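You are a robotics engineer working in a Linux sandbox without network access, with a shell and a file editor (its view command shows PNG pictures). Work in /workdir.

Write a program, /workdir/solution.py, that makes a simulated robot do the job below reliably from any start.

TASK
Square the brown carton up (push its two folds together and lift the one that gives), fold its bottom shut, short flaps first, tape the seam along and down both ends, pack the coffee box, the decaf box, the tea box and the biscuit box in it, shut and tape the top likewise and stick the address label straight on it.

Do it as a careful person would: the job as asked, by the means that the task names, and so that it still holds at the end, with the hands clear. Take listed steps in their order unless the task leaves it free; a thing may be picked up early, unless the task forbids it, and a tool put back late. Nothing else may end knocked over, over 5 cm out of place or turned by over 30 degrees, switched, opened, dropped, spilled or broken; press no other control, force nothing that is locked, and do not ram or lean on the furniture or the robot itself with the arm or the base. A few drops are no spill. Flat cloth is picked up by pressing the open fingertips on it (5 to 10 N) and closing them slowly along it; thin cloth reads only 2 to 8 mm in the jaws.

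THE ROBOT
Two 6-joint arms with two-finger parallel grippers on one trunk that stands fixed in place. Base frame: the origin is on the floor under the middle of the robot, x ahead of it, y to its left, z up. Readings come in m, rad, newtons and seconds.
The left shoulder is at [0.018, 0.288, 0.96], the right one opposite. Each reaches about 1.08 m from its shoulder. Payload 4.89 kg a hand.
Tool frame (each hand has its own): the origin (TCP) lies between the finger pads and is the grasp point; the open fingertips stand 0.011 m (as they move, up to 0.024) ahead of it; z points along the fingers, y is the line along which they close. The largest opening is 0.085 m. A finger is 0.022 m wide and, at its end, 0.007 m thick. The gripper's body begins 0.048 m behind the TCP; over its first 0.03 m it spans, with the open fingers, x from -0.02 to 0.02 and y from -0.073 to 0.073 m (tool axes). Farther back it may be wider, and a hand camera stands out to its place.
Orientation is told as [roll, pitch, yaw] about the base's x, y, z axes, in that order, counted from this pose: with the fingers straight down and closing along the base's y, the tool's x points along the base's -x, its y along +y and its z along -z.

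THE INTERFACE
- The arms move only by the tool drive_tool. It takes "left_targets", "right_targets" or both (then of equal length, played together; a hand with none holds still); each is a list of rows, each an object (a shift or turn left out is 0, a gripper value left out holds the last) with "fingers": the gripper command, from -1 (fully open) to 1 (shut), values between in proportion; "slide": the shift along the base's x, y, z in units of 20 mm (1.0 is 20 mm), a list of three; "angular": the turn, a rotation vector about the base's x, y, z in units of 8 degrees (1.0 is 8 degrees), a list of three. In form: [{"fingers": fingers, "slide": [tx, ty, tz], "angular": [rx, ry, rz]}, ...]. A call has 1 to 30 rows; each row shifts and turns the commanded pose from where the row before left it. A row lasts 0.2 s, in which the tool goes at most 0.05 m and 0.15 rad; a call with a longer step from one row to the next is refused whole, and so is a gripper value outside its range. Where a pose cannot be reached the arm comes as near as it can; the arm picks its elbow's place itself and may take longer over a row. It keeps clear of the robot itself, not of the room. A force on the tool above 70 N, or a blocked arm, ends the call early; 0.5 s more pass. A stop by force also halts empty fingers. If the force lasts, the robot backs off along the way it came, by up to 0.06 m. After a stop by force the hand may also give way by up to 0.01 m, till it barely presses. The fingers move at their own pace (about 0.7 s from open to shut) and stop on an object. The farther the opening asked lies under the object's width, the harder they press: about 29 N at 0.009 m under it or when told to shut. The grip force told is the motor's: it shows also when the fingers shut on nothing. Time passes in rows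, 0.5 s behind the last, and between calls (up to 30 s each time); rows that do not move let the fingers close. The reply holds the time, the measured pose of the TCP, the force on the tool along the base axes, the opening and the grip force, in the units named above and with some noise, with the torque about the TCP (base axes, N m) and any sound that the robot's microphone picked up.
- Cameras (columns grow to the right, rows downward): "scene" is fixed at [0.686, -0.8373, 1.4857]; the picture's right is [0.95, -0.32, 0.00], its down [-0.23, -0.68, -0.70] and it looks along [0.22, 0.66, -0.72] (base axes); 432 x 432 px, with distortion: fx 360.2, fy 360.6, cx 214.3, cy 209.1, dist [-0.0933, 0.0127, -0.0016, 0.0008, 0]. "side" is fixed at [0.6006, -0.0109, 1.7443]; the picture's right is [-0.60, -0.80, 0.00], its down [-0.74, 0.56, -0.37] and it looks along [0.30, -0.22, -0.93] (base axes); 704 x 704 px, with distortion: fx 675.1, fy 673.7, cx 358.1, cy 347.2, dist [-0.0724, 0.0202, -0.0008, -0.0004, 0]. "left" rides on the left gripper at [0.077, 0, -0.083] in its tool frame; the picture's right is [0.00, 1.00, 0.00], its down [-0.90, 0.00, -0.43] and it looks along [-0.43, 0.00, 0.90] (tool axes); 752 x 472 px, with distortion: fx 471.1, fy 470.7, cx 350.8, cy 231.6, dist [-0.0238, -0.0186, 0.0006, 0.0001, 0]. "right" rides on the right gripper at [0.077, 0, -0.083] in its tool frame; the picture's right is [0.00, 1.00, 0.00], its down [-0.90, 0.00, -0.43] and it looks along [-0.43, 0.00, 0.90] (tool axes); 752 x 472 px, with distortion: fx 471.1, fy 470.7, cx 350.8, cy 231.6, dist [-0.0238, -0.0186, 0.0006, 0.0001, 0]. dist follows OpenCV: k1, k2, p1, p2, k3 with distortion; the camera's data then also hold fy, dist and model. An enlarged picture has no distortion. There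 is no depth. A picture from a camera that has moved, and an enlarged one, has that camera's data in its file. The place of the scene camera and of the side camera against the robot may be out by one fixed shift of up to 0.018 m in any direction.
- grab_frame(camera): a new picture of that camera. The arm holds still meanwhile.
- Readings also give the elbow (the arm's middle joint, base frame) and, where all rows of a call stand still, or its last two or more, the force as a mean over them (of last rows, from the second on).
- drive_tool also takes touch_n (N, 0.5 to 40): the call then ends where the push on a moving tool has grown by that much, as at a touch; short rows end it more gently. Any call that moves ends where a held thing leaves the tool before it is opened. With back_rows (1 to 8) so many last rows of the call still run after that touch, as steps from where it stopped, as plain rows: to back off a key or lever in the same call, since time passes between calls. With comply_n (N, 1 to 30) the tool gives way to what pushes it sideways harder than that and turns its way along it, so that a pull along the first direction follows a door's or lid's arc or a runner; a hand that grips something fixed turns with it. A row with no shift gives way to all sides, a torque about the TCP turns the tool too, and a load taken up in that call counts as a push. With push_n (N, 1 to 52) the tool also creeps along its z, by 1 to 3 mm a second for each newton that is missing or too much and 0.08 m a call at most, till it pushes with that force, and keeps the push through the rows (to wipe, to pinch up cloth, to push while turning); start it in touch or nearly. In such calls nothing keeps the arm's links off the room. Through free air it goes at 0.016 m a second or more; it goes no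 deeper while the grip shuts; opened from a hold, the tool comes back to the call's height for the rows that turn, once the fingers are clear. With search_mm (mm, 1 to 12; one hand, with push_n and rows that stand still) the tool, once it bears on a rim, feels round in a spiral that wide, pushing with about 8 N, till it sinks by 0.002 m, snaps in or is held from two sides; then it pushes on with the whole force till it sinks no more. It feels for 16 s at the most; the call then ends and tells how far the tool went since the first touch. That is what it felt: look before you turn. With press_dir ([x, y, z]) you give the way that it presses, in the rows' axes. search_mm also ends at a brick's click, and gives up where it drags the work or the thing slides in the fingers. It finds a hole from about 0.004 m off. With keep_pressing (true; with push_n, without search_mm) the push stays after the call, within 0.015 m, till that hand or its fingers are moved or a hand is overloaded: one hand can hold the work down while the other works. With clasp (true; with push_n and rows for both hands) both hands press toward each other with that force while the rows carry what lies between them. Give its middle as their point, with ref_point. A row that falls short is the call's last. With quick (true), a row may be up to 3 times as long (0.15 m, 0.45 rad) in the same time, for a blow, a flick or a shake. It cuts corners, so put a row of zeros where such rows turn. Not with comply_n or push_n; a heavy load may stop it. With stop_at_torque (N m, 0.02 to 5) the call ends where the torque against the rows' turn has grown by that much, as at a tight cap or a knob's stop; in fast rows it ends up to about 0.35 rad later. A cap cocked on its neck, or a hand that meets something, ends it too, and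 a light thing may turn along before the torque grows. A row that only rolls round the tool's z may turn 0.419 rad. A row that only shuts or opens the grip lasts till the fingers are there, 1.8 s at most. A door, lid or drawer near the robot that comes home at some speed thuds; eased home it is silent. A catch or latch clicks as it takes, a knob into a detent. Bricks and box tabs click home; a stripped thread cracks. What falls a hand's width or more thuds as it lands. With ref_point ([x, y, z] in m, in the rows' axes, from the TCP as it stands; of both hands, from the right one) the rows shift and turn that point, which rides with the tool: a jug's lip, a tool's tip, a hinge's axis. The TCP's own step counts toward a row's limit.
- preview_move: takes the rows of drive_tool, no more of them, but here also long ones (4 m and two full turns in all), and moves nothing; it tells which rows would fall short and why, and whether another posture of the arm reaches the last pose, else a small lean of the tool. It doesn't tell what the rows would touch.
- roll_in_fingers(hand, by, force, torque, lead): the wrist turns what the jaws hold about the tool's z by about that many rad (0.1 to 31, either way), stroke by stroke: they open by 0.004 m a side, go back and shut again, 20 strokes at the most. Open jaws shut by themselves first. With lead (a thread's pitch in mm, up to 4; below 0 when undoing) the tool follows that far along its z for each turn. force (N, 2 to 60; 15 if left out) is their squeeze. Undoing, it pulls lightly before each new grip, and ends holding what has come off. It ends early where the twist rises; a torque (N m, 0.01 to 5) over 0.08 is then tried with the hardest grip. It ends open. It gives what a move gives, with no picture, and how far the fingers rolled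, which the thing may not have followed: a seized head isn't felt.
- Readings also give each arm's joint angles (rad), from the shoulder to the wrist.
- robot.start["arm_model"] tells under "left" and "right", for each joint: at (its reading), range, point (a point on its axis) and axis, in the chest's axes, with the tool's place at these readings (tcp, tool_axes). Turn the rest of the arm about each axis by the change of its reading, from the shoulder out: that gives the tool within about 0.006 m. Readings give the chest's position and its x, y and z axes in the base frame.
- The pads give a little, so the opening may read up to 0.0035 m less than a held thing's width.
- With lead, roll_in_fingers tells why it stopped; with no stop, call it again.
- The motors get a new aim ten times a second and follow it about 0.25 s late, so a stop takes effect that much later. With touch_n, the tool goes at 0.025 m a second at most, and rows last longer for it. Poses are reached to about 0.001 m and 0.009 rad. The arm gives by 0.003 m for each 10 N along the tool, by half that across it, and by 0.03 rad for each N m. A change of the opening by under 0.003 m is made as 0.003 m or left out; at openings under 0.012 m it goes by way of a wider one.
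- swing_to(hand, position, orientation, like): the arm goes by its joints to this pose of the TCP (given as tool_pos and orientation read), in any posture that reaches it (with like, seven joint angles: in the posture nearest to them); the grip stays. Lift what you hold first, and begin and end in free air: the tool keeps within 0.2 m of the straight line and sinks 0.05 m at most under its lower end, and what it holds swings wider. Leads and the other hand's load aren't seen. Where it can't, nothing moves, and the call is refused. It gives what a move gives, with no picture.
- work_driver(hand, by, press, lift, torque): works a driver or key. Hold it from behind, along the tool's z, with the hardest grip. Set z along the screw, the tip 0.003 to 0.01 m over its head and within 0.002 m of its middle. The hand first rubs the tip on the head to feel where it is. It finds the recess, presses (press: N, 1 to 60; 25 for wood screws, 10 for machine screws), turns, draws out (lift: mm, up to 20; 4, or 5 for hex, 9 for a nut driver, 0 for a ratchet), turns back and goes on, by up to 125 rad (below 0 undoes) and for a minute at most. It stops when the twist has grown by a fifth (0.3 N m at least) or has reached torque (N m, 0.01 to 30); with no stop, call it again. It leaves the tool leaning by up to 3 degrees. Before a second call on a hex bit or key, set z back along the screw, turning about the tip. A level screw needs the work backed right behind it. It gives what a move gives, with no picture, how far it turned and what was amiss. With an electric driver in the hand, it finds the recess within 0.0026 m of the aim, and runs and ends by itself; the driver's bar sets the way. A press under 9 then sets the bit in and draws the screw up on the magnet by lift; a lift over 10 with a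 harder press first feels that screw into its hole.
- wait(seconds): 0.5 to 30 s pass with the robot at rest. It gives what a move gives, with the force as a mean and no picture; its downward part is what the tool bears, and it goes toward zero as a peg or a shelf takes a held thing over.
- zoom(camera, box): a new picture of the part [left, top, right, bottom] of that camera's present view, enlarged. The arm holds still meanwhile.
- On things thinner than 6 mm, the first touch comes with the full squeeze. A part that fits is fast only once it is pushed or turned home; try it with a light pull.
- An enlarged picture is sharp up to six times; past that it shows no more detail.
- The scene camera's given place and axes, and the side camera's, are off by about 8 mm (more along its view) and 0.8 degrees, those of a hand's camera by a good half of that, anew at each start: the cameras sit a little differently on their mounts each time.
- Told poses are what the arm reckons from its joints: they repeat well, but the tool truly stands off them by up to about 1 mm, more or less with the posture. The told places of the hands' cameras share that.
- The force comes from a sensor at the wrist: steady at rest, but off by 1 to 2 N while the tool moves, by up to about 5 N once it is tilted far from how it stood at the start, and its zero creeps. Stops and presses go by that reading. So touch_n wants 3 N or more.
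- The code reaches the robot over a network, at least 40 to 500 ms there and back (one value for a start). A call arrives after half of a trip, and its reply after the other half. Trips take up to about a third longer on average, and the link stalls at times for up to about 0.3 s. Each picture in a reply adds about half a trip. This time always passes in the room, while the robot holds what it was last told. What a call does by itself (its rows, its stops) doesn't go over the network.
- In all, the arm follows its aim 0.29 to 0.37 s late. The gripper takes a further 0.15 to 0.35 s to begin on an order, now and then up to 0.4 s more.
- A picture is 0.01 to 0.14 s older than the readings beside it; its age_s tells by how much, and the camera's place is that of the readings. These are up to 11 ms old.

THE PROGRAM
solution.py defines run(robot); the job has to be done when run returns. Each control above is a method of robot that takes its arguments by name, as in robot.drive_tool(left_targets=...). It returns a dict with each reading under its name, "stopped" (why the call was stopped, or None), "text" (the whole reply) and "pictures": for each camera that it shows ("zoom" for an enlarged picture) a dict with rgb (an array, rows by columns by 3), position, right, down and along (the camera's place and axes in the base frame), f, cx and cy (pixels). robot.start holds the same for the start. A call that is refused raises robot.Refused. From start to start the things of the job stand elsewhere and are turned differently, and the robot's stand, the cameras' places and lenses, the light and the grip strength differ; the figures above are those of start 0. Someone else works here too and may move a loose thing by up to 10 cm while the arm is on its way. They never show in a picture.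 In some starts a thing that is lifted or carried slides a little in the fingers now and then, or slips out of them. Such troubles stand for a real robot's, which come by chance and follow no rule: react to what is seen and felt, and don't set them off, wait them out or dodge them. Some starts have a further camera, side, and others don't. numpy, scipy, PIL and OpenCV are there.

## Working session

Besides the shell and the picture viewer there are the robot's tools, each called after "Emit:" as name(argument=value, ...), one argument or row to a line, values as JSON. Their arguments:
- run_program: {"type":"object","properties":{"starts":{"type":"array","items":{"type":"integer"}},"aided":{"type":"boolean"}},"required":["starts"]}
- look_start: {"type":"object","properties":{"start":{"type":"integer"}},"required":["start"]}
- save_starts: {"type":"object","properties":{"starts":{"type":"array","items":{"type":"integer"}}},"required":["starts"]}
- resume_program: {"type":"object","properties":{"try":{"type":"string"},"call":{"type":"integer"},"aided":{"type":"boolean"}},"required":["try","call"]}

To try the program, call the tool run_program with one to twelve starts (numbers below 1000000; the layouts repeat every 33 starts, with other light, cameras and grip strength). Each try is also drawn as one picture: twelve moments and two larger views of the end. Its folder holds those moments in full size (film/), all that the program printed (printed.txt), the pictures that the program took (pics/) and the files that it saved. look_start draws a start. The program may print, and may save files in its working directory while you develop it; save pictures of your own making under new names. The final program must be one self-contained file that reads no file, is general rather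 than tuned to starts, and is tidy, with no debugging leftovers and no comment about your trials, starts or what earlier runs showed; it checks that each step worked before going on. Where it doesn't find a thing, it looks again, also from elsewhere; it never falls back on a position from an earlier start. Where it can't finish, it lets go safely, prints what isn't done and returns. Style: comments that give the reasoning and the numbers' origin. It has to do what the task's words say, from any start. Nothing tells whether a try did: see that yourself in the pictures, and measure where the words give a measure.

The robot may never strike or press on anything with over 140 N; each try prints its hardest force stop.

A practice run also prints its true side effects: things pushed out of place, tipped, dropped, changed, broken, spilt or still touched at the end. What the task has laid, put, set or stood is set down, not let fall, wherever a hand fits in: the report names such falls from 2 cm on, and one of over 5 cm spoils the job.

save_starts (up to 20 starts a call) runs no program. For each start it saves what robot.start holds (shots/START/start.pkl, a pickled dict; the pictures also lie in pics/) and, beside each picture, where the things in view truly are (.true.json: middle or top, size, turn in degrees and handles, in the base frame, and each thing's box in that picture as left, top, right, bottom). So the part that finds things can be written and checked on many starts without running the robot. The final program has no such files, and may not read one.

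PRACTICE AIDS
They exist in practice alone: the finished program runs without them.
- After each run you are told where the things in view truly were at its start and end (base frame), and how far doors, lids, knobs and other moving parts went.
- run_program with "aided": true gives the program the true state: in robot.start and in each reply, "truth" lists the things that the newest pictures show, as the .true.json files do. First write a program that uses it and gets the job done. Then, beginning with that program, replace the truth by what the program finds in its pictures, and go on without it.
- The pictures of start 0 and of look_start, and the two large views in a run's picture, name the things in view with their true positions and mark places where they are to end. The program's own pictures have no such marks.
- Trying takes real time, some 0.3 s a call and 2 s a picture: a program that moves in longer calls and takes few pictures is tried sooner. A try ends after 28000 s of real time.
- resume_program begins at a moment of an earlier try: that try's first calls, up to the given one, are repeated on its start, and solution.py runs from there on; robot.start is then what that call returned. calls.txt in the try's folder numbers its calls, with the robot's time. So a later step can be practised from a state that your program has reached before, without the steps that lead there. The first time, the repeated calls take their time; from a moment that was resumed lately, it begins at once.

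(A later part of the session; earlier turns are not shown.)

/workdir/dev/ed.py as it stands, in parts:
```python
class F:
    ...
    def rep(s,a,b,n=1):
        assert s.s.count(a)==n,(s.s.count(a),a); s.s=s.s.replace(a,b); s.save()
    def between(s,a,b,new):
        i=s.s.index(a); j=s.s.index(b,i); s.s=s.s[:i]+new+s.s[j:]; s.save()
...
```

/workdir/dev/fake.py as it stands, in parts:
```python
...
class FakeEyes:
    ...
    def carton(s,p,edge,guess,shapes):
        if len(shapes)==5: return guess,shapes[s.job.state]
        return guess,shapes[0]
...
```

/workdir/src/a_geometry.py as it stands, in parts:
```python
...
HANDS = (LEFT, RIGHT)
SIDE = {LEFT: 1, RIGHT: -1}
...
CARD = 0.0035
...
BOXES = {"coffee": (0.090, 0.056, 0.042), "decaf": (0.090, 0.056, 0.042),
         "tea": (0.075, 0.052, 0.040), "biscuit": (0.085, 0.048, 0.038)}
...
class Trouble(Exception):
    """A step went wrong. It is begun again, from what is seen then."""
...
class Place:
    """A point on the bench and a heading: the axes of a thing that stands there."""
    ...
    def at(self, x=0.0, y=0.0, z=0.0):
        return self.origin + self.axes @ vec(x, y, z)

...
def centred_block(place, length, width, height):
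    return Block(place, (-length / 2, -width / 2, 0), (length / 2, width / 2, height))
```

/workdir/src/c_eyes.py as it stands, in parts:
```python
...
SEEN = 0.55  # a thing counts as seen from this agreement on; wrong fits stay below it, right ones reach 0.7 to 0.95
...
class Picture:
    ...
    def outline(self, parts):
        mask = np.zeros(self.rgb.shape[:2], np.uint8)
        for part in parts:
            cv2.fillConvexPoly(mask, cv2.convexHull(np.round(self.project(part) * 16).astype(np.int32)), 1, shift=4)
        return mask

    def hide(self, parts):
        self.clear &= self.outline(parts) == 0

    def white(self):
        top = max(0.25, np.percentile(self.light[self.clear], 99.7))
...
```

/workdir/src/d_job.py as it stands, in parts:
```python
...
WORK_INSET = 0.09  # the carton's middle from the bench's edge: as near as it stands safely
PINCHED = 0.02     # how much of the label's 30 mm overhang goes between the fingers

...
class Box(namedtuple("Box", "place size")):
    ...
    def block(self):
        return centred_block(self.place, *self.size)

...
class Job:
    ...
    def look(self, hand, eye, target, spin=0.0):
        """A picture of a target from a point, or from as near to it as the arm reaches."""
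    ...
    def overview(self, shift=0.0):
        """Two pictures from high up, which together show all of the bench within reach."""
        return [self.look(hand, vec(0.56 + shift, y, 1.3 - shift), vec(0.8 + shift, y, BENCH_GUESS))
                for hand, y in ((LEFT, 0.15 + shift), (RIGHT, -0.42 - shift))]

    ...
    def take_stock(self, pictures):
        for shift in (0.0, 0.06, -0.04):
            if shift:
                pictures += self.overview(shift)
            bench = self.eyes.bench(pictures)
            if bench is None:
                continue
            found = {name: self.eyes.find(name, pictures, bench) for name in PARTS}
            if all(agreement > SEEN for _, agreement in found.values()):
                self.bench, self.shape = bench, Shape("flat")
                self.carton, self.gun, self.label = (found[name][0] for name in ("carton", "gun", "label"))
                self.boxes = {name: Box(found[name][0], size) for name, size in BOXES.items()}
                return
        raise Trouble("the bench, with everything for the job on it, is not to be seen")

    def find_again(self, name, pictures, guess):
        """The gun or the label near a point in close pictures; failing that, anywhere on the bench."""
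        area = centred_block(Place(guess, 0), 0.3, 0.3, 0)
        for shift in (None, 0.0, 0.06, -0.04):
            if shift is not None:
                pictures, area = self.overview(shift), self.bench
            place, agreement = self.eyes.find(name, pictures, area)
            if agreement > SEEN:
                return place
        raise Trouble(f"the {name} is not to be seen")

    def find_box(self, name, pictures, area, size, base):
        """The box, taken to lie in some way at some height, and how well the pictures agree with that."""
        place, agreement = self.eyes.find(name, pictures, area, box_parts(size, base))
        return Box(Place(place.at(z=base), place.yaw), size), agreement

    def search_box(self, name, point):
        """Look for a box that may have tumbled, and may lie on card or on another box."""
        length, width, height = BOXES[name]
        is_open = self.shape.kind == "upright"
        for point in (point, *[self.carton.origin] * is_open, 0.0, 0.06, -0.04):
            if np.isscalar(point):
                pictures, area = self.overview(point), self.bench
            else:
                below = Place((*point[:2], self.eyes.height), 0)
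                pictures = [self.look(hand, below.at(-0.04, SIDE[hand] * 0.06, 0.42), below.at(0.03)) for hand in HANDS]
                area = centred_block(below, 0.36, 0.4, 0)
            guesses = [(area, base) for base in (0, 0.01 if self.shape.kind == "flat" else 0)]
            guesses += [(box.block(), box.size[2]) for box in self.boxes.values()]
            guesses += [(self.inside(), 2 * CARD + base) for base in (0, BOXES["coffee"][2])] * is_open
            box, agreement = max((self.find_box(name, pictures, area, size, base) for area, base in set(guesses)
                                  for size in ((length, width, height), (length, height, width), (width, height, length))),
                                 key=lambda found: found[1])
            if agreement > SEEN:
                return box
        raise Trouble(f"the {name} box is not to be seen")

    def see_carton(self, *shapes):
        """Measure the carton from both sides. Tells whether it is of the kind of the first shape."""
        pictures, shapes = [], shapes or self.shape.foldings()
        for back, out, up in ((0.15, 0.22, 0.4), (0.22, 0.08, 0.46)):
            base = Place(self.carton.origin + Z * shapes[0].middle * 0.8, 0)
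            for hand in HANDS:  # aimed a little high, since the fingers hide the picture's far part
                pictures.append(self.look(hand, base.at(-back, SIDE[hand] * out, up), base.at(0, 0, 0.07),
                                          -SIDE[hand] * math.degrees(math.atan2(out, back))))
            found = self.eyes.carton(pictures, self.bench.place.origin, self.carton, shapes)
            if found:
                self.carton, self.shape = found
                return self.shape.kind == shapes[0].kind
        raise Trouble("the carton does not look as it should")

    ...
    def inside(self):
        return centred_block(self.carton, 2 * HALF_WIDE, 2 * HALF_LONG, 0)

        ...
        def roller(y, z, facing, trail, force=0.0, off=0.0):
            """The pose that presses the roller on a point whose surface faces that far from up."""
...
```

```bash
cd /workdir && sed -n 660,970p src/d_job.py
```

```text
        arms = self.arms
        grasps = [Pose(GUN_GRIP, rot(Z, spin) @ rot(Y, pitch) @ DOWN, 0.05) for spin in (0, 180) for pitch in (0, 15, -15, 30, -30)]
        for _ in range(6):
            before = self.gun
            picture = self.look(RIGHT, Place(before.at(0.05), 0).at(-0.1, 0, 0.33), before.at(0.08))
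            self.gun = self.find_again("gun", [picture], before.origin)
            if not self.gun.near(before, 0.03, 15):
                continue
            grasp = next((grasp for grasp in grasps if all(in_reach(RIGHT, moved(place.pose(grasp), Z * up))
                                                           for place in (self.gun, self.gun_home) for up in (0, 0.1))), None)
            if grasp is None:
                raise Trouble("the tape gun is out of reach")
            pose = self.gun.pose(grasp)
            self.travel(RIGHT, moved(pose, Z * 0.06))
            blocked = arms.go(RIGHT, pose, step=0.005, touch=8)
            if not blocked and abs(arms.grip(RIGHT, 0.0) - HANDLE_WIDTH) < 0.003:
                arms.carry(RIGHT, placed(gun_balls() - (*grasp.p, 0), 0, grasp.R.T))
                self.carried, self.gun = Carried("gun", RIGHT, grasp._replace(w=0.0), self.gun), None
                return arms.shift(RIGHT, Z * 0.08, step=0.012)
            arms.go(RIGHT, moved(pose, Z * 0.07), step=0.015)
        raise Trouble("the tape gun could not be picked up")

    def put_gun_back(self):
        pose = self.gun_home.pose(self.carried.grasp)
        self.travel(RIGHT, moved(pose, Z * 0.1), step=0.03)
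        # A drooping nose lands first; the bench turns the gun level again in the fingers with under 6 N.
        self.set_down(pose, 0.05, force=9)
        self.gun = self.gun_home
        self.arms.shift(RIGHT, Z * 0.07, step=0.02)

    def see_gun(self):
        """How the gun sits in the fingers: while it hangs level, its weight can turn it in them."""
        grip = Place(self.arms.aim[RIGHT].p, self.carton.yaw)
        self.arms.pressing[RIGHT] = self.arms.aim[RIGHT]
        for across in (0, -0.04):
            picture = self.look(LEFT, grip.at(across, 0.28, 0.1), grip.origin, grip.yaw - 90)
            grasp = self.eyes.gun_grasp(picture, self.arms.pose(RIGHT))
            if grasp and np.linalg.norm(rotvec(grasp.R @ DOWN)) < math.radians(20):
                return grasp
        raise Trouble("the tape gun does not sit well in the fingers")

    def lay_tape(self):
        """One strip up the right end, along the seam and down the left end.

        The tape sticks from about 4 N on, while 0.9 N m about the grip prises the jaws open. So the
        gun points at each face as squarely as the wrist allows, though always with its roller
        trailing: a leading roller catches on the carton's edge.
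        """
        arms, top, end = self.arms, self.shape.middle + HALF_SHUT, HALF_LONG + CARD
        felt = np.zeros(3)  # how far the faces lie from where they seemed, in the carton's axes
        soft = 0.0009       # what the wrist gives, at the roller, for each newton across the gun

        def roller(y, z, facing, trail, force=0.0, off=0.0):
            """The pose that presses the roller on a point whose surface faces that far from up."""
            normal = vec(0, sin(facing), cos(facing))
            nose, side = vec(0, -sin(trail), -cos(trail)), vec(0, -cos(trail), sin(trail))
            gun = np.c_[nose, side, np.cross(nose, side)]
            lever = gun @ (GUN_ROLLER - grasp.p)
            across = normal - unit(lever) * (normal @ unit(lever))
            centre = vec(0, y, top + z) + felt + normal * (ROLLER_RADIUS + off)
            return self.carton.pose(Pose(centre - lever - force * (GIVE * normal + soft * across), gun @ grasp.R, 0.0))

        def drive(*poses, step=0.008, settle=False):
            """Gives the force at the end."""
            arms.follow({RIGHT: list(poses)}, step=step, turn=5, settle=settle)
            return arms.force(RIGHT)

        def press(y, z, facing, trail, force, give):
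            inward = -vec(0, sin(facing), cos(facing))
            felt[:] += inward * arms.bear(RIGHT, roller(y, z, facing, trail, force), self.carton.axes @ inward, force, zero, give)

        grasp = Pose(GUN_GRIP, DOWN)
        self.travel(RIGHT, roller(-end, -0.05, -90, 13, off=0.05), step=0.03, turn=5)
        grasp = self.see_gun()
        self.hold_seam()
        arms.heard.clear()
        zero = drive(roller(-end, -0.05, -90, 13, off=0.015), step=0.015, settle=True)
        press(-end, -0.05, -90, 13, 5.8, GIVE + soft)
        # The corner is a step: the short flap's crease lies 7.5 mm under the long flaps' top.
        drive(roller(-end, -0.014, -90, 13, 5.8), roller(-end, -0.0075, -85, 14, 4), roller(-end, -0.0075, -70, 16, 3),
              *(roller(-HALF_LONG, 0, *turn) for turn in ((-60, 18, 2), (-40, 22, 2), (-20, 26, 3), (0, 28, 5))), step=0.02)
        press(-0.104, 0, 0, 28, 8, 0.0005)
        drive(roller(-0.06, 0, 0, 28, 8))
        if "rip" not in arms.heard:
            raise Trouble("no tape comes off the roll")

        # The tape now holds the flaps. The left hand leaves the seam for the far left corner.
        holds = [self.carton.pose(tip_at(vec(0.066, 0.07, top + 0.007), lean(toward, 60, -158), 0.0))
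                 for toward in (45, 50, 55)]
        hold = next((pose for pose in holds if in_reach(LEFT, moved(pose, Z * 0.04), 0.006)), holds[-1])
        arms.pressing[RIGHT] = arms.aim[RIGHT]
        arms.shift(LEFT, Z * 0.04, step=0.012)
        self.travel(LEFT, moved(hold, Z * 0.04))
        arms.bear(LEFT, moved(hold, -Z * 0.009), -Z, 22, arms.force(LEFT))

        for y in (-0.06, 0.02, 0.1):
            drive(roller(y, 0, 0, 28, 8))
            press(y, 0, 0, 28, 8, 0.0005)
        # The roller goes wide round this corner, so that it is sure to be off the top.
        steep = next((trail for trail in (70, 68) if in_reach(RIGHT, roller(end, -0.055, 90, trail, 6), 0)), 66)
        zero = drive(roller(HALF_LONG, 0, 0, 34, 6), roller(HALF_LONG, 0, 25, 46, 3), roller(HALF_LONG, 0, 55, 58, off=0.003),
                     roller(end, -0.004, 80, 66, off=0.006), roller(end, -0.014, 90, steep, off=0.006), settle=True)
        press(end, -0.014, 90, steep, 6, 0.0007)
        drive(roller(end, -0.055, 90, steep, 6), step=0.005)
        # As the gun is drawn away, the tape parts at the last point pressed.
        drive(roller(end, -0.055, 90, 66, off=0.015), roller(end, -0.05, 90, 30, off=0.045),
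              roller(end, 0.06, 90, 16, off=0.06), roller(0, 0.06, 0, 14), step=0.015)
        arms.shift(LEFT, Z * 0.04, step=0.015)

    def taped(self):
        top = self.shape.middle + HALF_SHUT
        pictures = [self.look(hand, self.carton.at(-0.05, SIDE[hand] * 0.3, top + 0.16), self.carton.at(0, SIDE[hand] * 0.08, top + 0.02),
                              self.carton.yaw - SIDE[hand] * 78) for hand in HANDS]
        found = self.eyes.carton(pictures, self.bench.place.origin, self.carton, [Shape(self.shape.kind, 90, 90, 90, 90)])
        return bool(found) and self.eyes.taped(pictures, found[0], top)

    def seal(self, most):
        """Fold the upper flaps and tape them. A strip that has a gap is covered with a whole one."""
        kind = self.shape.kind
        while not (self.strips[kind] and self.taped()):
            self.fold(most)
            if self.strips[kind] == 3:
                if self.shape.near < 90:
                    raise Trouble("the tape does not hold the flaps")
                return print("The tape holds the flaps, but is not seen to run from end to end.")
            self.take_gun()
            self.lay_tape()
            self.strips[kind] += 1
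            self.put_gun_back()

    # ------------------------------------------------------------ the label

    def label_grasp(self):
        """A hand and its pose that pinch the label's overhang from the front, or None."""
        for pitch, hand in itertools.product((25, 32, 39), HANDS):
            axes = pinch_axes(hand, pitch)
            pose = self.label.pose(tip_at(vec(PINCHED - LABEL_LONG / 2, 0, LABEL_HEIGHT), axes, 0.0))._replace(w=0.03)
            before = moved(pose, -self.label.axes[:, 0] * 0.04)
            if in_reach(hand, pose) and in_reach(hand, moved(pose, Z * 0.1)) and all(
                    block.gap(arm_balls(hand, each)) > 0.01 for each in (pose, before) for block in self.obstacles(but="feeder")):
                return hand, pose
        return None

    def slide_aside(self):
        """Move the shut carton along the bench's edge until it no longer stands before the label."""
        start = self.carton
        for shift in sorted(np.arange(-0.24, 0.3, 0.02), key=abs):
            self.carton = goal = Place(start.origin + Y * shift, start.yaw)
            fingers = centred_block(goal, 0.16, 0.4, 0.1).foot()
            if (self.label_grasp() and min(block.gap(fingers) for block in gun_blocks(self.gun)) > 0
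                    and all(in_reach(hand, goal.pose(edge_at(vec(0, SIDE[hand] * y, 0.08), end_axes(hand, 33, -38), 0.0)))
                            for hand in HANDS for y in (HALF_LONG, HALF_LONG + 0.055))):
                self.carton = start
                return self.clasp(goal)
        raise Trouble("the label cannot be reached")

    def take_label(self):
        arms = self.arms
        for _ in range(5):
            before = self.label
            hand = LEFT if before.origin[1] > -0.05 else RIGHT
            self.label = self.find_again("label", [self.look(hand, before.at(-0.17, 0, 0.3), before.at(z=LABEL_HEIGHT))], before.origin)
            if self.label_grasp() is None:
                self.slide_aside()
                self.see_carton()
                continue
            hand, pose = self.label_grasp()
            ahead = self.label.axes[:, 0]
            self.travel(hand, moved(pose, Z * 0.03 - ahead * 0.04), room=0.1)
            # The label bends about the feeder's edge, 13 mm beyond the fingertips: they are to point at it.
            pinch = moved(pose, -Z * 0.013 * pose.R[2, 2] / (pose.R[:, 2] @ ahead))
            arms.follow({hand: [moved(pose, -ahead * 0.04), pose, pinch]}, step=0.008)
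            arms.grip(hand, 0.0)
            arms.follow({hand: [moved(pinch._replace(w=0.0), Z * up - ahead * back) for up, back in ((0.03, 0.005), (0.125, 0.02))]},
                        step=0.008)
            return hand
        raise Trouble("the label could not be picked up")

    def see_label(self, hand, guess, parts):
        """The label on or over the carton, seen along its middle line, where its bend does not mislead."""
        top = 2 * HALF_SHUT
        return self.eyes.label(self.look(hand, guess.at(0, SIDE[hand] * 0.13, top + 0.26), guess.at(0, -SIDE[hand] * 0.03, top),
                                         guess.yaw - SIDE[hand] * 90), guess, parts)

    def stick_label(self):
        """Lower the label on the near flap, drooping end first, and press it on from the middle outward."""
        arms, top, half = self.arms, 2 * HALF_SHUT, LABEL_WIDE / 2
        self.see_carton()
        hand = self.take_label()
        other, side = OTHER[hand], SIDE[hand]
        seat = self.carton.shifted(-HALF_WIDE / 2)

        def holding(place, y, z, pitch, opening=0.0):
            return place.pose(tip_at(vec(0, side * y, top + z), rot(Z, -side * 90) @ pinch_axes(hand, pitch), opening))

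        def over(y, z, opening=0.03):
            return seat.pose(tip_at(vec(0, side * y, top + z), rot(X, side * 6) @ rot(Y, -6) @ rot(Z, side * 90) @ DOWN, opening))

        def dab(ys, opening):  # rubbing would drag the carton along
            arms.follow({other: [over(y, z, opening) for y in ys for z in (0.008, deep, deep, 0.008)]}, step=0.008)

        self.travel(hand, holding(seat, 0.045, 0.13, 5), room=0.15, step=0.02)
        arms.go(hand, holding(seat, 0.045, 0.06, 5), step=0.006)
        arms.pressing[hand] = arms.aim[hand]
        # Only its end touches so far, and slides freely: a label that has turned in the fingers can be set straight.
        seen = self.see_label(other, seat, [np.array([(x, side * y, top + z) for x in (-half, half) for y, z in ((-0.079, 0), (0.05, 0.062))])])
        if seen is None:
            raise Trouble("the label is not in the fingers")
        straight = Place(seat.points(seen.local(seat.origin) * X), 2 * seat.yaw - seen.yaw)
        arms.follow({hand: [holding(straight, *way) for way in ((0.045, 0.06, 5), (0.055, 0.03, 20), (0.059, 0.014, 32))]},
                    step=0.005, turn=4)
        arms.pressing[hand] = arms.aim[hand]
        self.travel(other, over(0, 0.04))
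        deep = -0.002 - arms.bear(other, over(0, -0.002), -Z, 10, arms.force(other))
        dab((0, -0.023, -0.046, -0.069), 0.03)
        arms.follow({other: [over(0.012, 0.008), over(0.012, deep)]}, step=0.008)
        arms.pressing[other] = arms.aim[other]
        # Pinned down, the label peels off the lower finger as that is drawn back.
        arms.go(hand, holding(straight, 0.059, 0.014, 32, 0.013))
        arms.go(hand, holding(straight, 0.1, 0.014, 32, 0.013), step=0.004)
        arms.go(hand, holding(straight, 0.19, 0.07, 32, 0.013), step=0.015)
        dab((0.012, 0.03, 0.05, 0.069), 0.03)
        dab(span(0.069, -0.069, 0.024), 0.046)
        arms.shift(other, Z * 0.05)
        seen = self.see_label(other, seat, [corners((-half, half), (-LABEL_LONG / 2, LABEL_LONG / 2), [top])])
        if seen is None or not seen.near(seat, 0.02, 5):
            print("The label does not seem to lie straight on the carton.")

    # ------------------------------------------------------------ the whole

    def prepare(self):
        self.survey()
        self.spot = self.choose_spot()

    def steps(self):
        tube, lying = Shape("tube", shear=62), Shape("lying")
        return [("find the things", self.prepare), ("square the carton", self.square),
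                ("stand it on its top flaps", lambda: self.tip_over(tube, Shape("inverted", shear=80))),
                ("shut and tape the bottom", lambda: self.seal(132)),
                ("lay it on its side", lambda: self.tip_over(Shape("inverted", 90, 90, 90, 90), lying)),
                ("stand it upright", lambda: self.tip_over(lying, Shape("upright"))), ("pack the boxes", self.pack),
                ("shut and tape the top", lambda: self.seal(97)), ("stick the label on", self.stick_label)]

    def let_go(self):
        """Take the hands off the work, and put down what they still carry."""
        arms = self.arms
        arms.pressing.clear()
        for hand in HANDS:
            pose = arms.aim[hand]
            if pose.p[2] < self.eyes.height + 0.38:
                back = pose if arms.load[hand] is not None else moved(pose, -pose.R[:, 2] * 0.025)
                arms.follow({hand: [back, self.above(hand, back, 0.15)]}, step=0.015)
        if self.carried and arms.load[self.carried.hand] is not None:
            if self.carried.name == "gun":
                self.put_gun_back()
            else:
                self.park_box([self.work_zone()])
        for hand in HANDS:
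            self.rest(hand)

    def recover(self):
        """After a trouble: let go, find what has slipped from the fingers and fetch the gun home."""
        self.let_go()
        if self.carried:
            name, point = self.carried.name, self.arms.lost_at
            if name == "gun":
                below = Place((*point[:2], self.eyes.height), 0)
                self.gun = self.find_again(name, [self.look(RIGHT, below.at(-0.08, 0, 0.45), below.at(0.08))], below.origin)
            else:
                self.boxes[name] = self.search_box(name, point)
            self.carried = None
        if self.gun and not self.gun.near(self.gun_home or self.gun, 0.04, 20):
            self.take_gun()
            self.put_gun_back()

    def attempt(self, name, step):
        try:
            step()
            return True
        except (Trouble, self.arms.robot.Refused) as trouble:
            print(f"Could not {name}: {trouble}.")
            return False

    def carry_out(self, name, step):
        """Try a step until it works. No try begins with something in a hand, or lying no one knows where."""
        for _ in range(7):
            if self.attempt(name, step):
                return True
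            if not any(self.attempt("recover", self.recover) for _ in range(3)) and self.carried:
                break
        return False

    def work(self):
        steps = self.steps()
        for index, (name, step) in enumerate(steps):
            if not self.carry_out(name, step):
                return print("Not done: " + "; ".join(name for name, _ in steps[index:]) + ".")
        self.attempt("let go", self.let_go)
        print("All steps are done.")


def run(robot):
    Job(robot).work()
```

```bash
cd /workdir && cat dev/ed.py dev/build.py dev/hook.py dev/sum dev/fake.py
```

```text
class F:
    def __init__(s,n):
        import glob; s.p=n if '/' in n else glob.glob(f'/workdir/src/{n}_*.py')[0]; s.s=open(s.p).read()
    def rep(s,a,b,n=1):
        assert s.s.count(a)==n,(s.s.count(a),a); s.s=s.s.replace(a,b); s.save()
    def between(s,a,b,new):
        i=s.s.index(a); j=s.s.index(b,i); s.s=s.s[:i]+new+s.s[j:]; s.save()
    def save(s): open(s.p,'w').write(s.s)
"""build.py final | dev [--eyes] [--from RUN STEP] [--last K] [--exp file]"""
import sys,glob,re,base64,pickle,py_compile
a=sys.argv[1:]
src=''.join(open(f).read() for f in sorted(glob.glob('/workdir/src/[a-z]_*.py')))
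if a[0]=='dev':
    D=dict(truth='--eyes' not in a,call=0,state='',first=0,last=int(a[a.index('--last')+1]) if '--last' in a else 99)
    if '--from' in a:
        r,k=a[a.index('--from')+1:][:2]; d=glob.glob(f'/workdir/runs/{r}*')[0]
        D['call']=int(re.search(rf'=== step {k} .* at call (\d+)',open(d+'/log.txt').read()).group(1)); D['first']=int(k)
        D['state']=base64.b64encode(open(f'{d}/state_{k}.pkl','rb').read()).decode()
        print('resume',d,'call',D['call'])
    if '--pic' in a:
        r,k=a[a.index('--pic')+1:][:2]; d=glob.glob(f'/workdir/runs/{r}*')[0]; T=pickle.load(open(d+'/truths.pkl','rb'))
        D['call']=int(k); D['state']=base64.b64encode(T[int(k)]['job']).decode(); D['first']=int(a[a.index('--first')+1]) if '--first' in a else 0
        print('resume',d,'call',k)
    L=pickle.load(open('/workdir/dev/lay2.pkl','rb')); L={i:dict(edge=float(l['edge']),left=float(l['left']),right=float(l['right']),flat=[float(x) for x in l['flat']]) for i,l in L.items()}
    src+=open('/workdir/dev/hook.py').read()+f'\nDEV={D!r}\nLAYOUTS={L!r}\n'
    if '--exp' in a: src+=open(a[a.index('--exp')+1]).read()
open('/workdir/solution.py','w').write(src); py_compile.compile('/workdir/solution.py',doraise=True)


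# ================================================================ DEVELOPMENT HOOK
import pickle, base64, traceback, time as _time
np.set_printoptions(precision=3, suppress=True, linewidth=200)
def log(*a):
    with open('log.txt', 'a') as f: f.write(' '.join(map(str, a)) + '\n')
def _mm(v): return '[' + ' '.join(f'{x*1000:.0f}' for x in v) + ']'
def _pl(p): return 'None' if p is None else f'({p.origin[0]:.3f} {p.origin[1]:.3f} {p.yaw:.1f})'
Place.__repr__ = _pl
import sys as _sys, types as _types
_m = _sys.modules['sol'] = _types.ModuleType('sol')
for _c in [v for v in list(globals().values()) if isinstance(v, type) and v.__module__ == __name__]:
    _c.__module__ = 'sol'; setattr(_m, _c.__name__, _c)
class Spy:
    def __init__(s, r, n0):
        s.r, s.n, s.start, s.Refused, s.job, s.truths = r, n0, r.start, r.Refused, None, {}
        s.truth = {t['name']: t for t in r.start.get('truth', [])}
    def __getattr__(s, name):
        def call(**kw):
            out = getattr(s.r, name)(**kw); s.n += 1
            st = [f for f in traceback.extract_stack()[:-1] if f.name not in ('run', '_send', 'follow', 'go', 'shift', 'call', '<module>', 'snap', 'picture', 'dev_steps', '<listcomp>', 'f', 'work', 'attempt', '<lambda>') and f.filename.endswith('solution.py')]
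            where = '>'.join(f.name[:10] for f in st[-2:]) + (f':{st[-1].lineno}' if st else '')
            if out.get('pictures'):
                s.truth = {t['name']: t for t in out.get('truth', [])}
                s.truths[s.n] = dict(truth=s.truth, where=where, job=state(s.job), cam=kw.get('camera'))
                pickle.dump(s.truths, open('truths.pkl', 'wb'))
                log(f'[{s.n}] PIC {kw.get("camera")} {where}')
            elif name == 'drive_tool':
                o = f'[{s.n}] t{out["t"]:.0f} {where}'
                for h in HANDS:
                    if f'{h}_targets' in kw or h in s.job.arms.pressing:
                        p = np.array(out[f'{h}_tool_pos']); aim = s.job.arms.aim[h].p + 0.02 * sum((np.array(r['slide']) for r in kw.get(f'{h}_targets', [])), np.zeros(3))
                        o += f' {h[0].upper()}{_mm(p)}e{_mm(p - aim)}F[' + ' '.join(f'{x:.0f}' for x in out[f'{h}_wrist_force']) + f']w{out[h + "_gripper_width"]*1000:.1f}'
                        if s.job.arms.load[h] is not None: o += 'T[' + ' '.join(f'{x*100:.0f}' for x in out[f'{h}_ft_torque']) + ']'
                extra = [l[:160 if 'reach' in l else 60].replace('the force on the tool changed by as much as was asked', 'TOUCH') for l in out['text'].split('\n') if not l.startswith(('t:', 'left_', 'right_', 'chest', 'stops so far', 'truth', 'left joints', 'right joints'))]
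                extra = ['TOUCH' if 'force on the tool changed' in l else l for l in extra]
                log(o + (' >> ' + '; '.join(extra) if extra else ''))
            return out
        return call
def state(job):
    return pickle.dumps(dict(job={k: v for k, v in vars(job).items() if k not in ('arms', 'eyes')}, arms={k: v for k, v in vars(job.arms).items() if k not in ('robot', 'reply')},
                             eyes={k: v for k, v in vars(job.eyes).items() if k not in ('robot',)}))
def angles(T):
    return ' '.join(''.join(w[0] if w != 'back' else 'k' for w in n.split()[2:]) + f"={t['now']:.0f}" for n, t in sorted(T.items()) if 'now' in t)
def true_place(name, T):
    if name == 'carton':
        c = T.get('brown carton')
        return c and Place((*c['centre'][:2], 0.74), c['yaw'] + 90).shifted(y=-0.075)
    if name == 'gun':
        c = T.get('red tape gun')
        return c and Place((*c['centre'][:2], 0.74), c['yaw']).shifted(-0.0855, -0.017)
    c = T.get('address label' if name == 'label' else name + ' box')
    return c and Place((*c['centre'][:2], 0.74), c['yaw'] + (90 if name == 'label' else 0))
def true_carton(T, guess):
    c = T.get('brown carton')
    if not c: return None
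    a = [t['now'] if 'back' not in n else 180 - t['now'] for n, t in T.items() if n.endswith('wall') and 'now' in t]
    a = a[0] if a else 90
    yaw = guess.yaw + wrap(c['yaw'] + 90 - guess.yaw, 180)
    P = Place((*c['centre'][:2], 0.74), yaw); z = c['centre'][2] - 0.74
    if z < 0.01 or z > 0.14: return P.shifted(y=-0.075 * cos(a))
    return P.shifted((1 if z > 0.09 else -1) * (0.075 * sin(a) + 0.0017), -0.075 * cos(a))
def _err(p, t, period=180): return 'None' if p is None else '?' if t is None else 'err %.0f,%.0f,%.1f' % (*(p.origin - t.origin)[:2] * 1000, wrap(p.yaw - t.yaw, period))
_Eyes = Eyes
class LogEyes(_Eyes):
    def picture(s, *a):
        p = _Eyes.picture(s, *a); p.truth = dict(s.robot.truth); return p
    def _T(s, pics): return {k: v for p in pics for k, v in p.truth.items()}
    def calibrate(s, p):
        n = _Eyes.calibrate(s, p); log('   calibrate', n, {h: (_mm(m[:3]), np.degrees(m[3:]).round(2)) for h, m in s.mounts.items()}); return n
    def bench(s, p):
        b = _Eyes.bench(s, p); log('   bench', b and (b.place, b.low, b.high)); return b
    def find(s, name, pics, area, parts=None):
        p, ag = _Eyes.find(s, name, pics, area, parts); log('   find', name, p, _err(p, true_place(name, s._T(pics))), round(ag, 2), '' if parts is None else _mm(parts[0].max(0) * (2, 2, 1))); return p, ag
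    def carton(s, pics, edge, guess, shapes):
        T = s._T(pics); r = _Eyes.carton(s, pics, edge, guess, shapes); t = true_carton(T, guess)
        log('   carton', guess, '->', r and f'{r[0]} {r[1][0]} {np.round(r[1][1:])} {_err(r[0], t)}', np.round(s.last, 2), angles(T)); return r
    def gun_grasp(s, pic, pose):
        r = _Eyes.gun_grasp(s, pic, pose); log('   gun_grasp', r is not None, s.last); return r
    def taped(s, pics, place, top):
        r = _Eyes.taped(s, pics, place, top); log('   taped', r, np.round(s.last, 2)); return r
    def label(s, pic, guess, parts):
        r = _Eyes.label(s, pic, guess, parts); t = pic.truth.get('address label')
        log('   label', r and (_mm(guess.local(r.origin)), round(r.yaw - guess.yaw, 1)), round(s.last, 2), 'true', t and (_mm(guess.local(t['centre'])), round(wrap(t['yaw'] - guess.yaw, 180), 1))); return r
_print = print
def print(*a):
    _print(*a); tb = _sys.exc_info()[2]
    log('!!!', *a, '>'.join(f'{f.name}:{f.lineno}' for f in traceback.extract_tb(tb)[2:]) if tb else '')
def dev_steps(job, spy, first, last):
    import os
    def wrapped(k, name, step):
        def f():
            if not os.path.exists(f'state_{k}.pkl'):
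                log(f'=== step {k} {name} at call {spy.n} cpu {_time.process_time():.0f} real {_time.time() - spy.t0:.0f}'); open(f'state_{k}.pkl', 'wb').write(state(job))
            step()
            if k == last: log(f'=== step {k + 1} END at call {spy.n}'); open(f'state_{k + 1}.pkl', 'wb').write(state(job))
        return name, f
    spy.t0 = _time.time(); steps = [wrapped(k, *st) for k, st in enumerate(job.steps())][first:last + 1]
    job.__class__.steps = lambda s: steps
    job.work(); log(f'=== finished at call {spy.n} real {_time.time() - spy.t0:.0f}')
def run(robot):
    global Eyes
    Eyes = LogEyes
    spy = Spy(robot, DEV['call']); spy.job = job = Job(spy)
    if DEV['state']:
        st = pickle.loads(base64.b64decode(DEV['state']))
        vars(job).update(st['job']); vars(job.arms).update(st['arms']); vars(job.eyes).update(st['eyes'])
    try:
        if 'experiment' in globals(): experiment(job, spy)
        else: dev_steps(job, spy, DEV['first'], DEV['last'])
    except Exception:
        log(traceback.format_exc()[-900:])
#!/bin/bash
# short account of the last N runs
for d in $(ls -d /workdir/runs/*/ | tail -${1:-1}); do echo "## $(basename $d)"; grep -E "^!!!|finished|taped|  label |Error|Traceback|thud|force limit|stopped in row.*(blocked|force on the tool is|above)" $d/log.txt | sed -E 's/ [LR]\[[^>]*>>/ >>/' | cut -c1-${W:-170} | head -${H:-25}; done
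"""Kinematics-only stand-in: runs the whole job on the 33 layouts, checks reach and arm gaps."""
import sys,glob,pickle,traceback,time; sys.path.insert(0,'/workdir/dev')
import common
src=''.join(open(f).read() for f in sorted(glob.glob('/workdir/src/[a-d]_*.py')))
exec(compile(src,'src','exec'))
LAY=pickle.load(open('/workdir/dev/lay2.pkl','rb'))
import os
NOISE=float(os.environ.get('NOISE',0)); TILT=float(os.environ.get('TILT',0))
class FakeEyes:
    def __init__(s,robot): s.job=None; s.height=0.74
    def picture(s,*a): return None
    def bench(s,p): return Block(Place((s.L['edge']+s.rng.uniform(-1.5,0.5)*NOISE,0,0.74),0),(0,s.L['right'],-0.04),(0.8,s.L['left'],0))
    def find(s,name,p,area,parts=None):
        if area.high[0]<0.5: return Place((*area.place.origin[:2],0.74),area.place.yaw or (s.L[name][2] if name in('gun','label') else 0)),0.9
        l=s.L['flat' if name=='carton' else name]; return Place((*(np.array(l[:2])+s.rng.uniform(-1,1,2)*NOISE),0.74),l[2]),0.9
    def carton(s,p,edge,guess,shapes):
        if len(shapes)==5: return guess,shapes[s.job.state]
        return guess,shapes[0]
    def gun_grasp(s,p,pose): return Pose(GUN_GRIP,rot(Y,-TILT)@DOWN,0.0)
    def label(s,p,guess,parts): return guess
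    def __getattr__(s,n): return lambda *a,**k: True
class FakeArms(Arms):
    def __init__(s,robot):
        super().__init__(robot); s.worst={}; s.stage=''; s.calls=0; s.rows=0; s.w={}
    def pose(s,h): return s.aim[h] if hasattr(s,'aim') else super().pose(h)
    def force(s,h): return np.zeros(3)
    def opening(s,h):
        if not hasattr(s,'aim'): return OPEN
        w=s.aim[h].w
        return 0.022 if w==0 else w+0.003
    def note(s,k,v):
        if v<dict(slack=0.003,joint=-0.01,arms=0.035).get(k,0.003):
            st=[f for f in traceback.extract_stack() if f.filename=='src' and f.name not in('follow','go','travel','shift','both','drive','above','look','press','dab')][-1]
            k=k+'@'+st.name[:12]
            if v<s.worst.get(k,(9,))[0]: s.worst[k]=(v,st.lineno)
    def _send(s,batch,touch):
        s.heard.add('rip'); s.calls+=1; s.rows+=len(batch)
        for row in batch:
            s.aim.update(row); B={h:arm_balls(h,s.aim[h],s.load[h]) for h in HANDS}
            for h in row:
                k=posture(h,row[h]); s.note('slack',k.slack); s.note('joint',min((k.q-JOINT_LOW).min(),(JOINT_HIGH-k.q).min()))
                if s.job.bench:
                    n=len(hand_balls(row[h].w))+(0 if s.load[h] is None else len(s.load[h]))
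                    s.note('arm-obst',min(b.gap(B[h][:-n]) for b in s.job.obstacles()))
                    o=[centred_block(s.job.label,0.1,0.11,LABEL_HEIGHT)]+(gun_blocks(s.job.gun)[1:] if s.job.gun else [])
                    s.note('hand-fixed',min(b.gap(B[h][-n:]) for b in o))
            s.note('arms',ball_gap(B[LEFT],B[RIGHT]))
    def feel(s,hand,expected,way,within=0.012,force=4):
        s.go(hand,moved(expected,-way*within),step=0.02); s.go(hand,expected); return 0.0
    def bear(s,hand,pose,way,force,zero,give=GIVE,tries=5):
        s.go(hand,moved(pose,-way*force*GIVE*0.7)); s.pressing[hand]=s.aim[hand]; return 0.0
class Rb: pass
Eyes=FakeEyes; Arms=FakeArms
def one(i):
    r=Rb(); r.start=common.load(i); t=time.time()
    job=Job(r); job.eyes.L=LAY[i]; job.arms.job=job; moves=[]
    for f in ('move_box','drag_box','slide_aside'):
        def wrapf(f,g=getattr(job,f)): return lambda *a:(moves.append(f[0]+(a[0][0] if a else '')),g(*a))[1]
        setattr(job,f,wrapf(f))
    msg='ok'; job.eyes.job=job; job.eyes.rng=np.random.default_rng(i+int(os.environ.get('SEED',0))); job.state=0
    def after(f,st):
        g=getattr(job,f)
        def h(*a):
            r=g(*a); job.state=st(a); return r
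        setattr(job,f,h)
    after('fold_long_flap',lambda a:3); after('lay_tape',lambda a:4); after('tip_over',lambda a:0)
    job.search_box=lambda name,p:Box(Place((*p[:2],0.74),job.boxes[name].place.yaw),BOXES[name])
    try:
        for name,step in job.steps(): step()
    except Trouble as e: msg=f'{name}: {e} '+'>'.join(f.name for f in traceback.extract_tb(e.__traceback__)[1:])
    OK={'arms@fold_short_f':0.008,'arms@fold_long_fl':-0.012,'arms@fold':0.018,'hand-fixed@take_gun':-0.004,'hand-fixed@grip':-0.004,'arms@stick_label':0.028,'arms@lay_tape':0.03}
    w={k:v for k,v in job.arms.worst.items() if v[0]<OK.get(k,9)}
    return f"{i} e={LAY[i]['edge']:.2f} y0={job.spot.origin[1] if job.spot else 0:.2f} {','.join(moves)} n={job.arms.calls} {time.time()-t:.0f}s "+' '.join(f"{k}:{v[1]}={v[0]*1000:.0f}" for k,v in w.items())+' | '+msg
if __name__=='__main__':
    from multiprocessing import Pool
    ids=[int(a) for a in sys.argv[1:]] or range(33)
    with Pool(2) as p:
        for o in p.imap(one,ids): print(o,flush=True)
```

```bash
cd /workdir && python3 - <<'E'
exec(open('dev/ed.py').read())
d=F('d')
d.rep("roller(end, 0.06, 90, 16, off=0.06), roller(0, 0.06, 0, 14), step=0.015)","roller(end, 0.06, 90, 22, off=0.06), roller(0, 0.06, 0, 20), step=0.015)")
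d.between("    def search_box(self, name, point):","    def see_carton(",'''    def search_box(self, name, point):
        """Look for a box that may have tumbled, and may lie on card or on another box."""
        length, width, height = BOXES[name]
        is_open = self.shape.kind == "upright"

        def views():
            for near in [point] + [self.carton.origin] * is_open:
                below = Place((*near[:2], self.eyes.height), 0)
                yield ([self.look(hand, below.at(-0.04, SIDE[hand] * 0.06, 0.42), below.at(0.03)) for hand in HANDS],
                       centred_block(below, 0.36, 0.4, 0))
            for shift in OVERVIEWS:
                yield self.overview(shift), self.bench

        for pictures, area in views():
            guesses = [(area, 0)] + [(area, 0.01)] * (self.shape.kind == "flat")
            guesses += [(box.block(), box.size[2]) for box in self.boxes.values()]
            guesses += [(self.inside(), 2 * CARD + base) for base in (0, BOXES["coffee"][2])] * is_open
            box, agreement = max((self.find_box(name, pictures, area, size, base) for area, base in guesses
                                  for size in ((length, width, height), (length, height, width), (width, height, length))),
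                                 key=lambda found: found[1])
            if agreement > SEEN:
                return box
        raise Trouble(f"the {name} box is not to be seen")

''')
d.rep("        for shift in (0.0, 0.06, -0.04):\n","        for shift in OVERVIEWS:\n")
d.rep("for shift in (None, 0.0, 0.06, -0.04):","for shift in (None, *OVERVIEWS):")
d.rep("""PINCHED = 0.02 ""","""OVERVIEWS = (0.0, 0.06, -0.04)  # how far the views of the whole bench are shifted, one after the other
PINCHED = 0.02 """)
c=F('c')
c.rep('''    def hide(self, parts):
        self.clear &= self.outline(parts) == 0

''','')
E
NOISE=0.003 TILT=12 python3 dev/fake.py 1 3 29 22; python3 dev/build.py dev
```

```text
1 e=0.48 y0=-0.16  n=287 12s  | ok
3 e=0.49 y0=-0.18 mt n=298 12s  | ok
29 e=0.69 y0=-0.07 mc,mt,mb,md,s n=340 24s arms@see_carton:1036=34 arms@lay_tape:1592=9 | ok
22 e=0.56 y0=-0.08 mt n=297 17s  | ok
```

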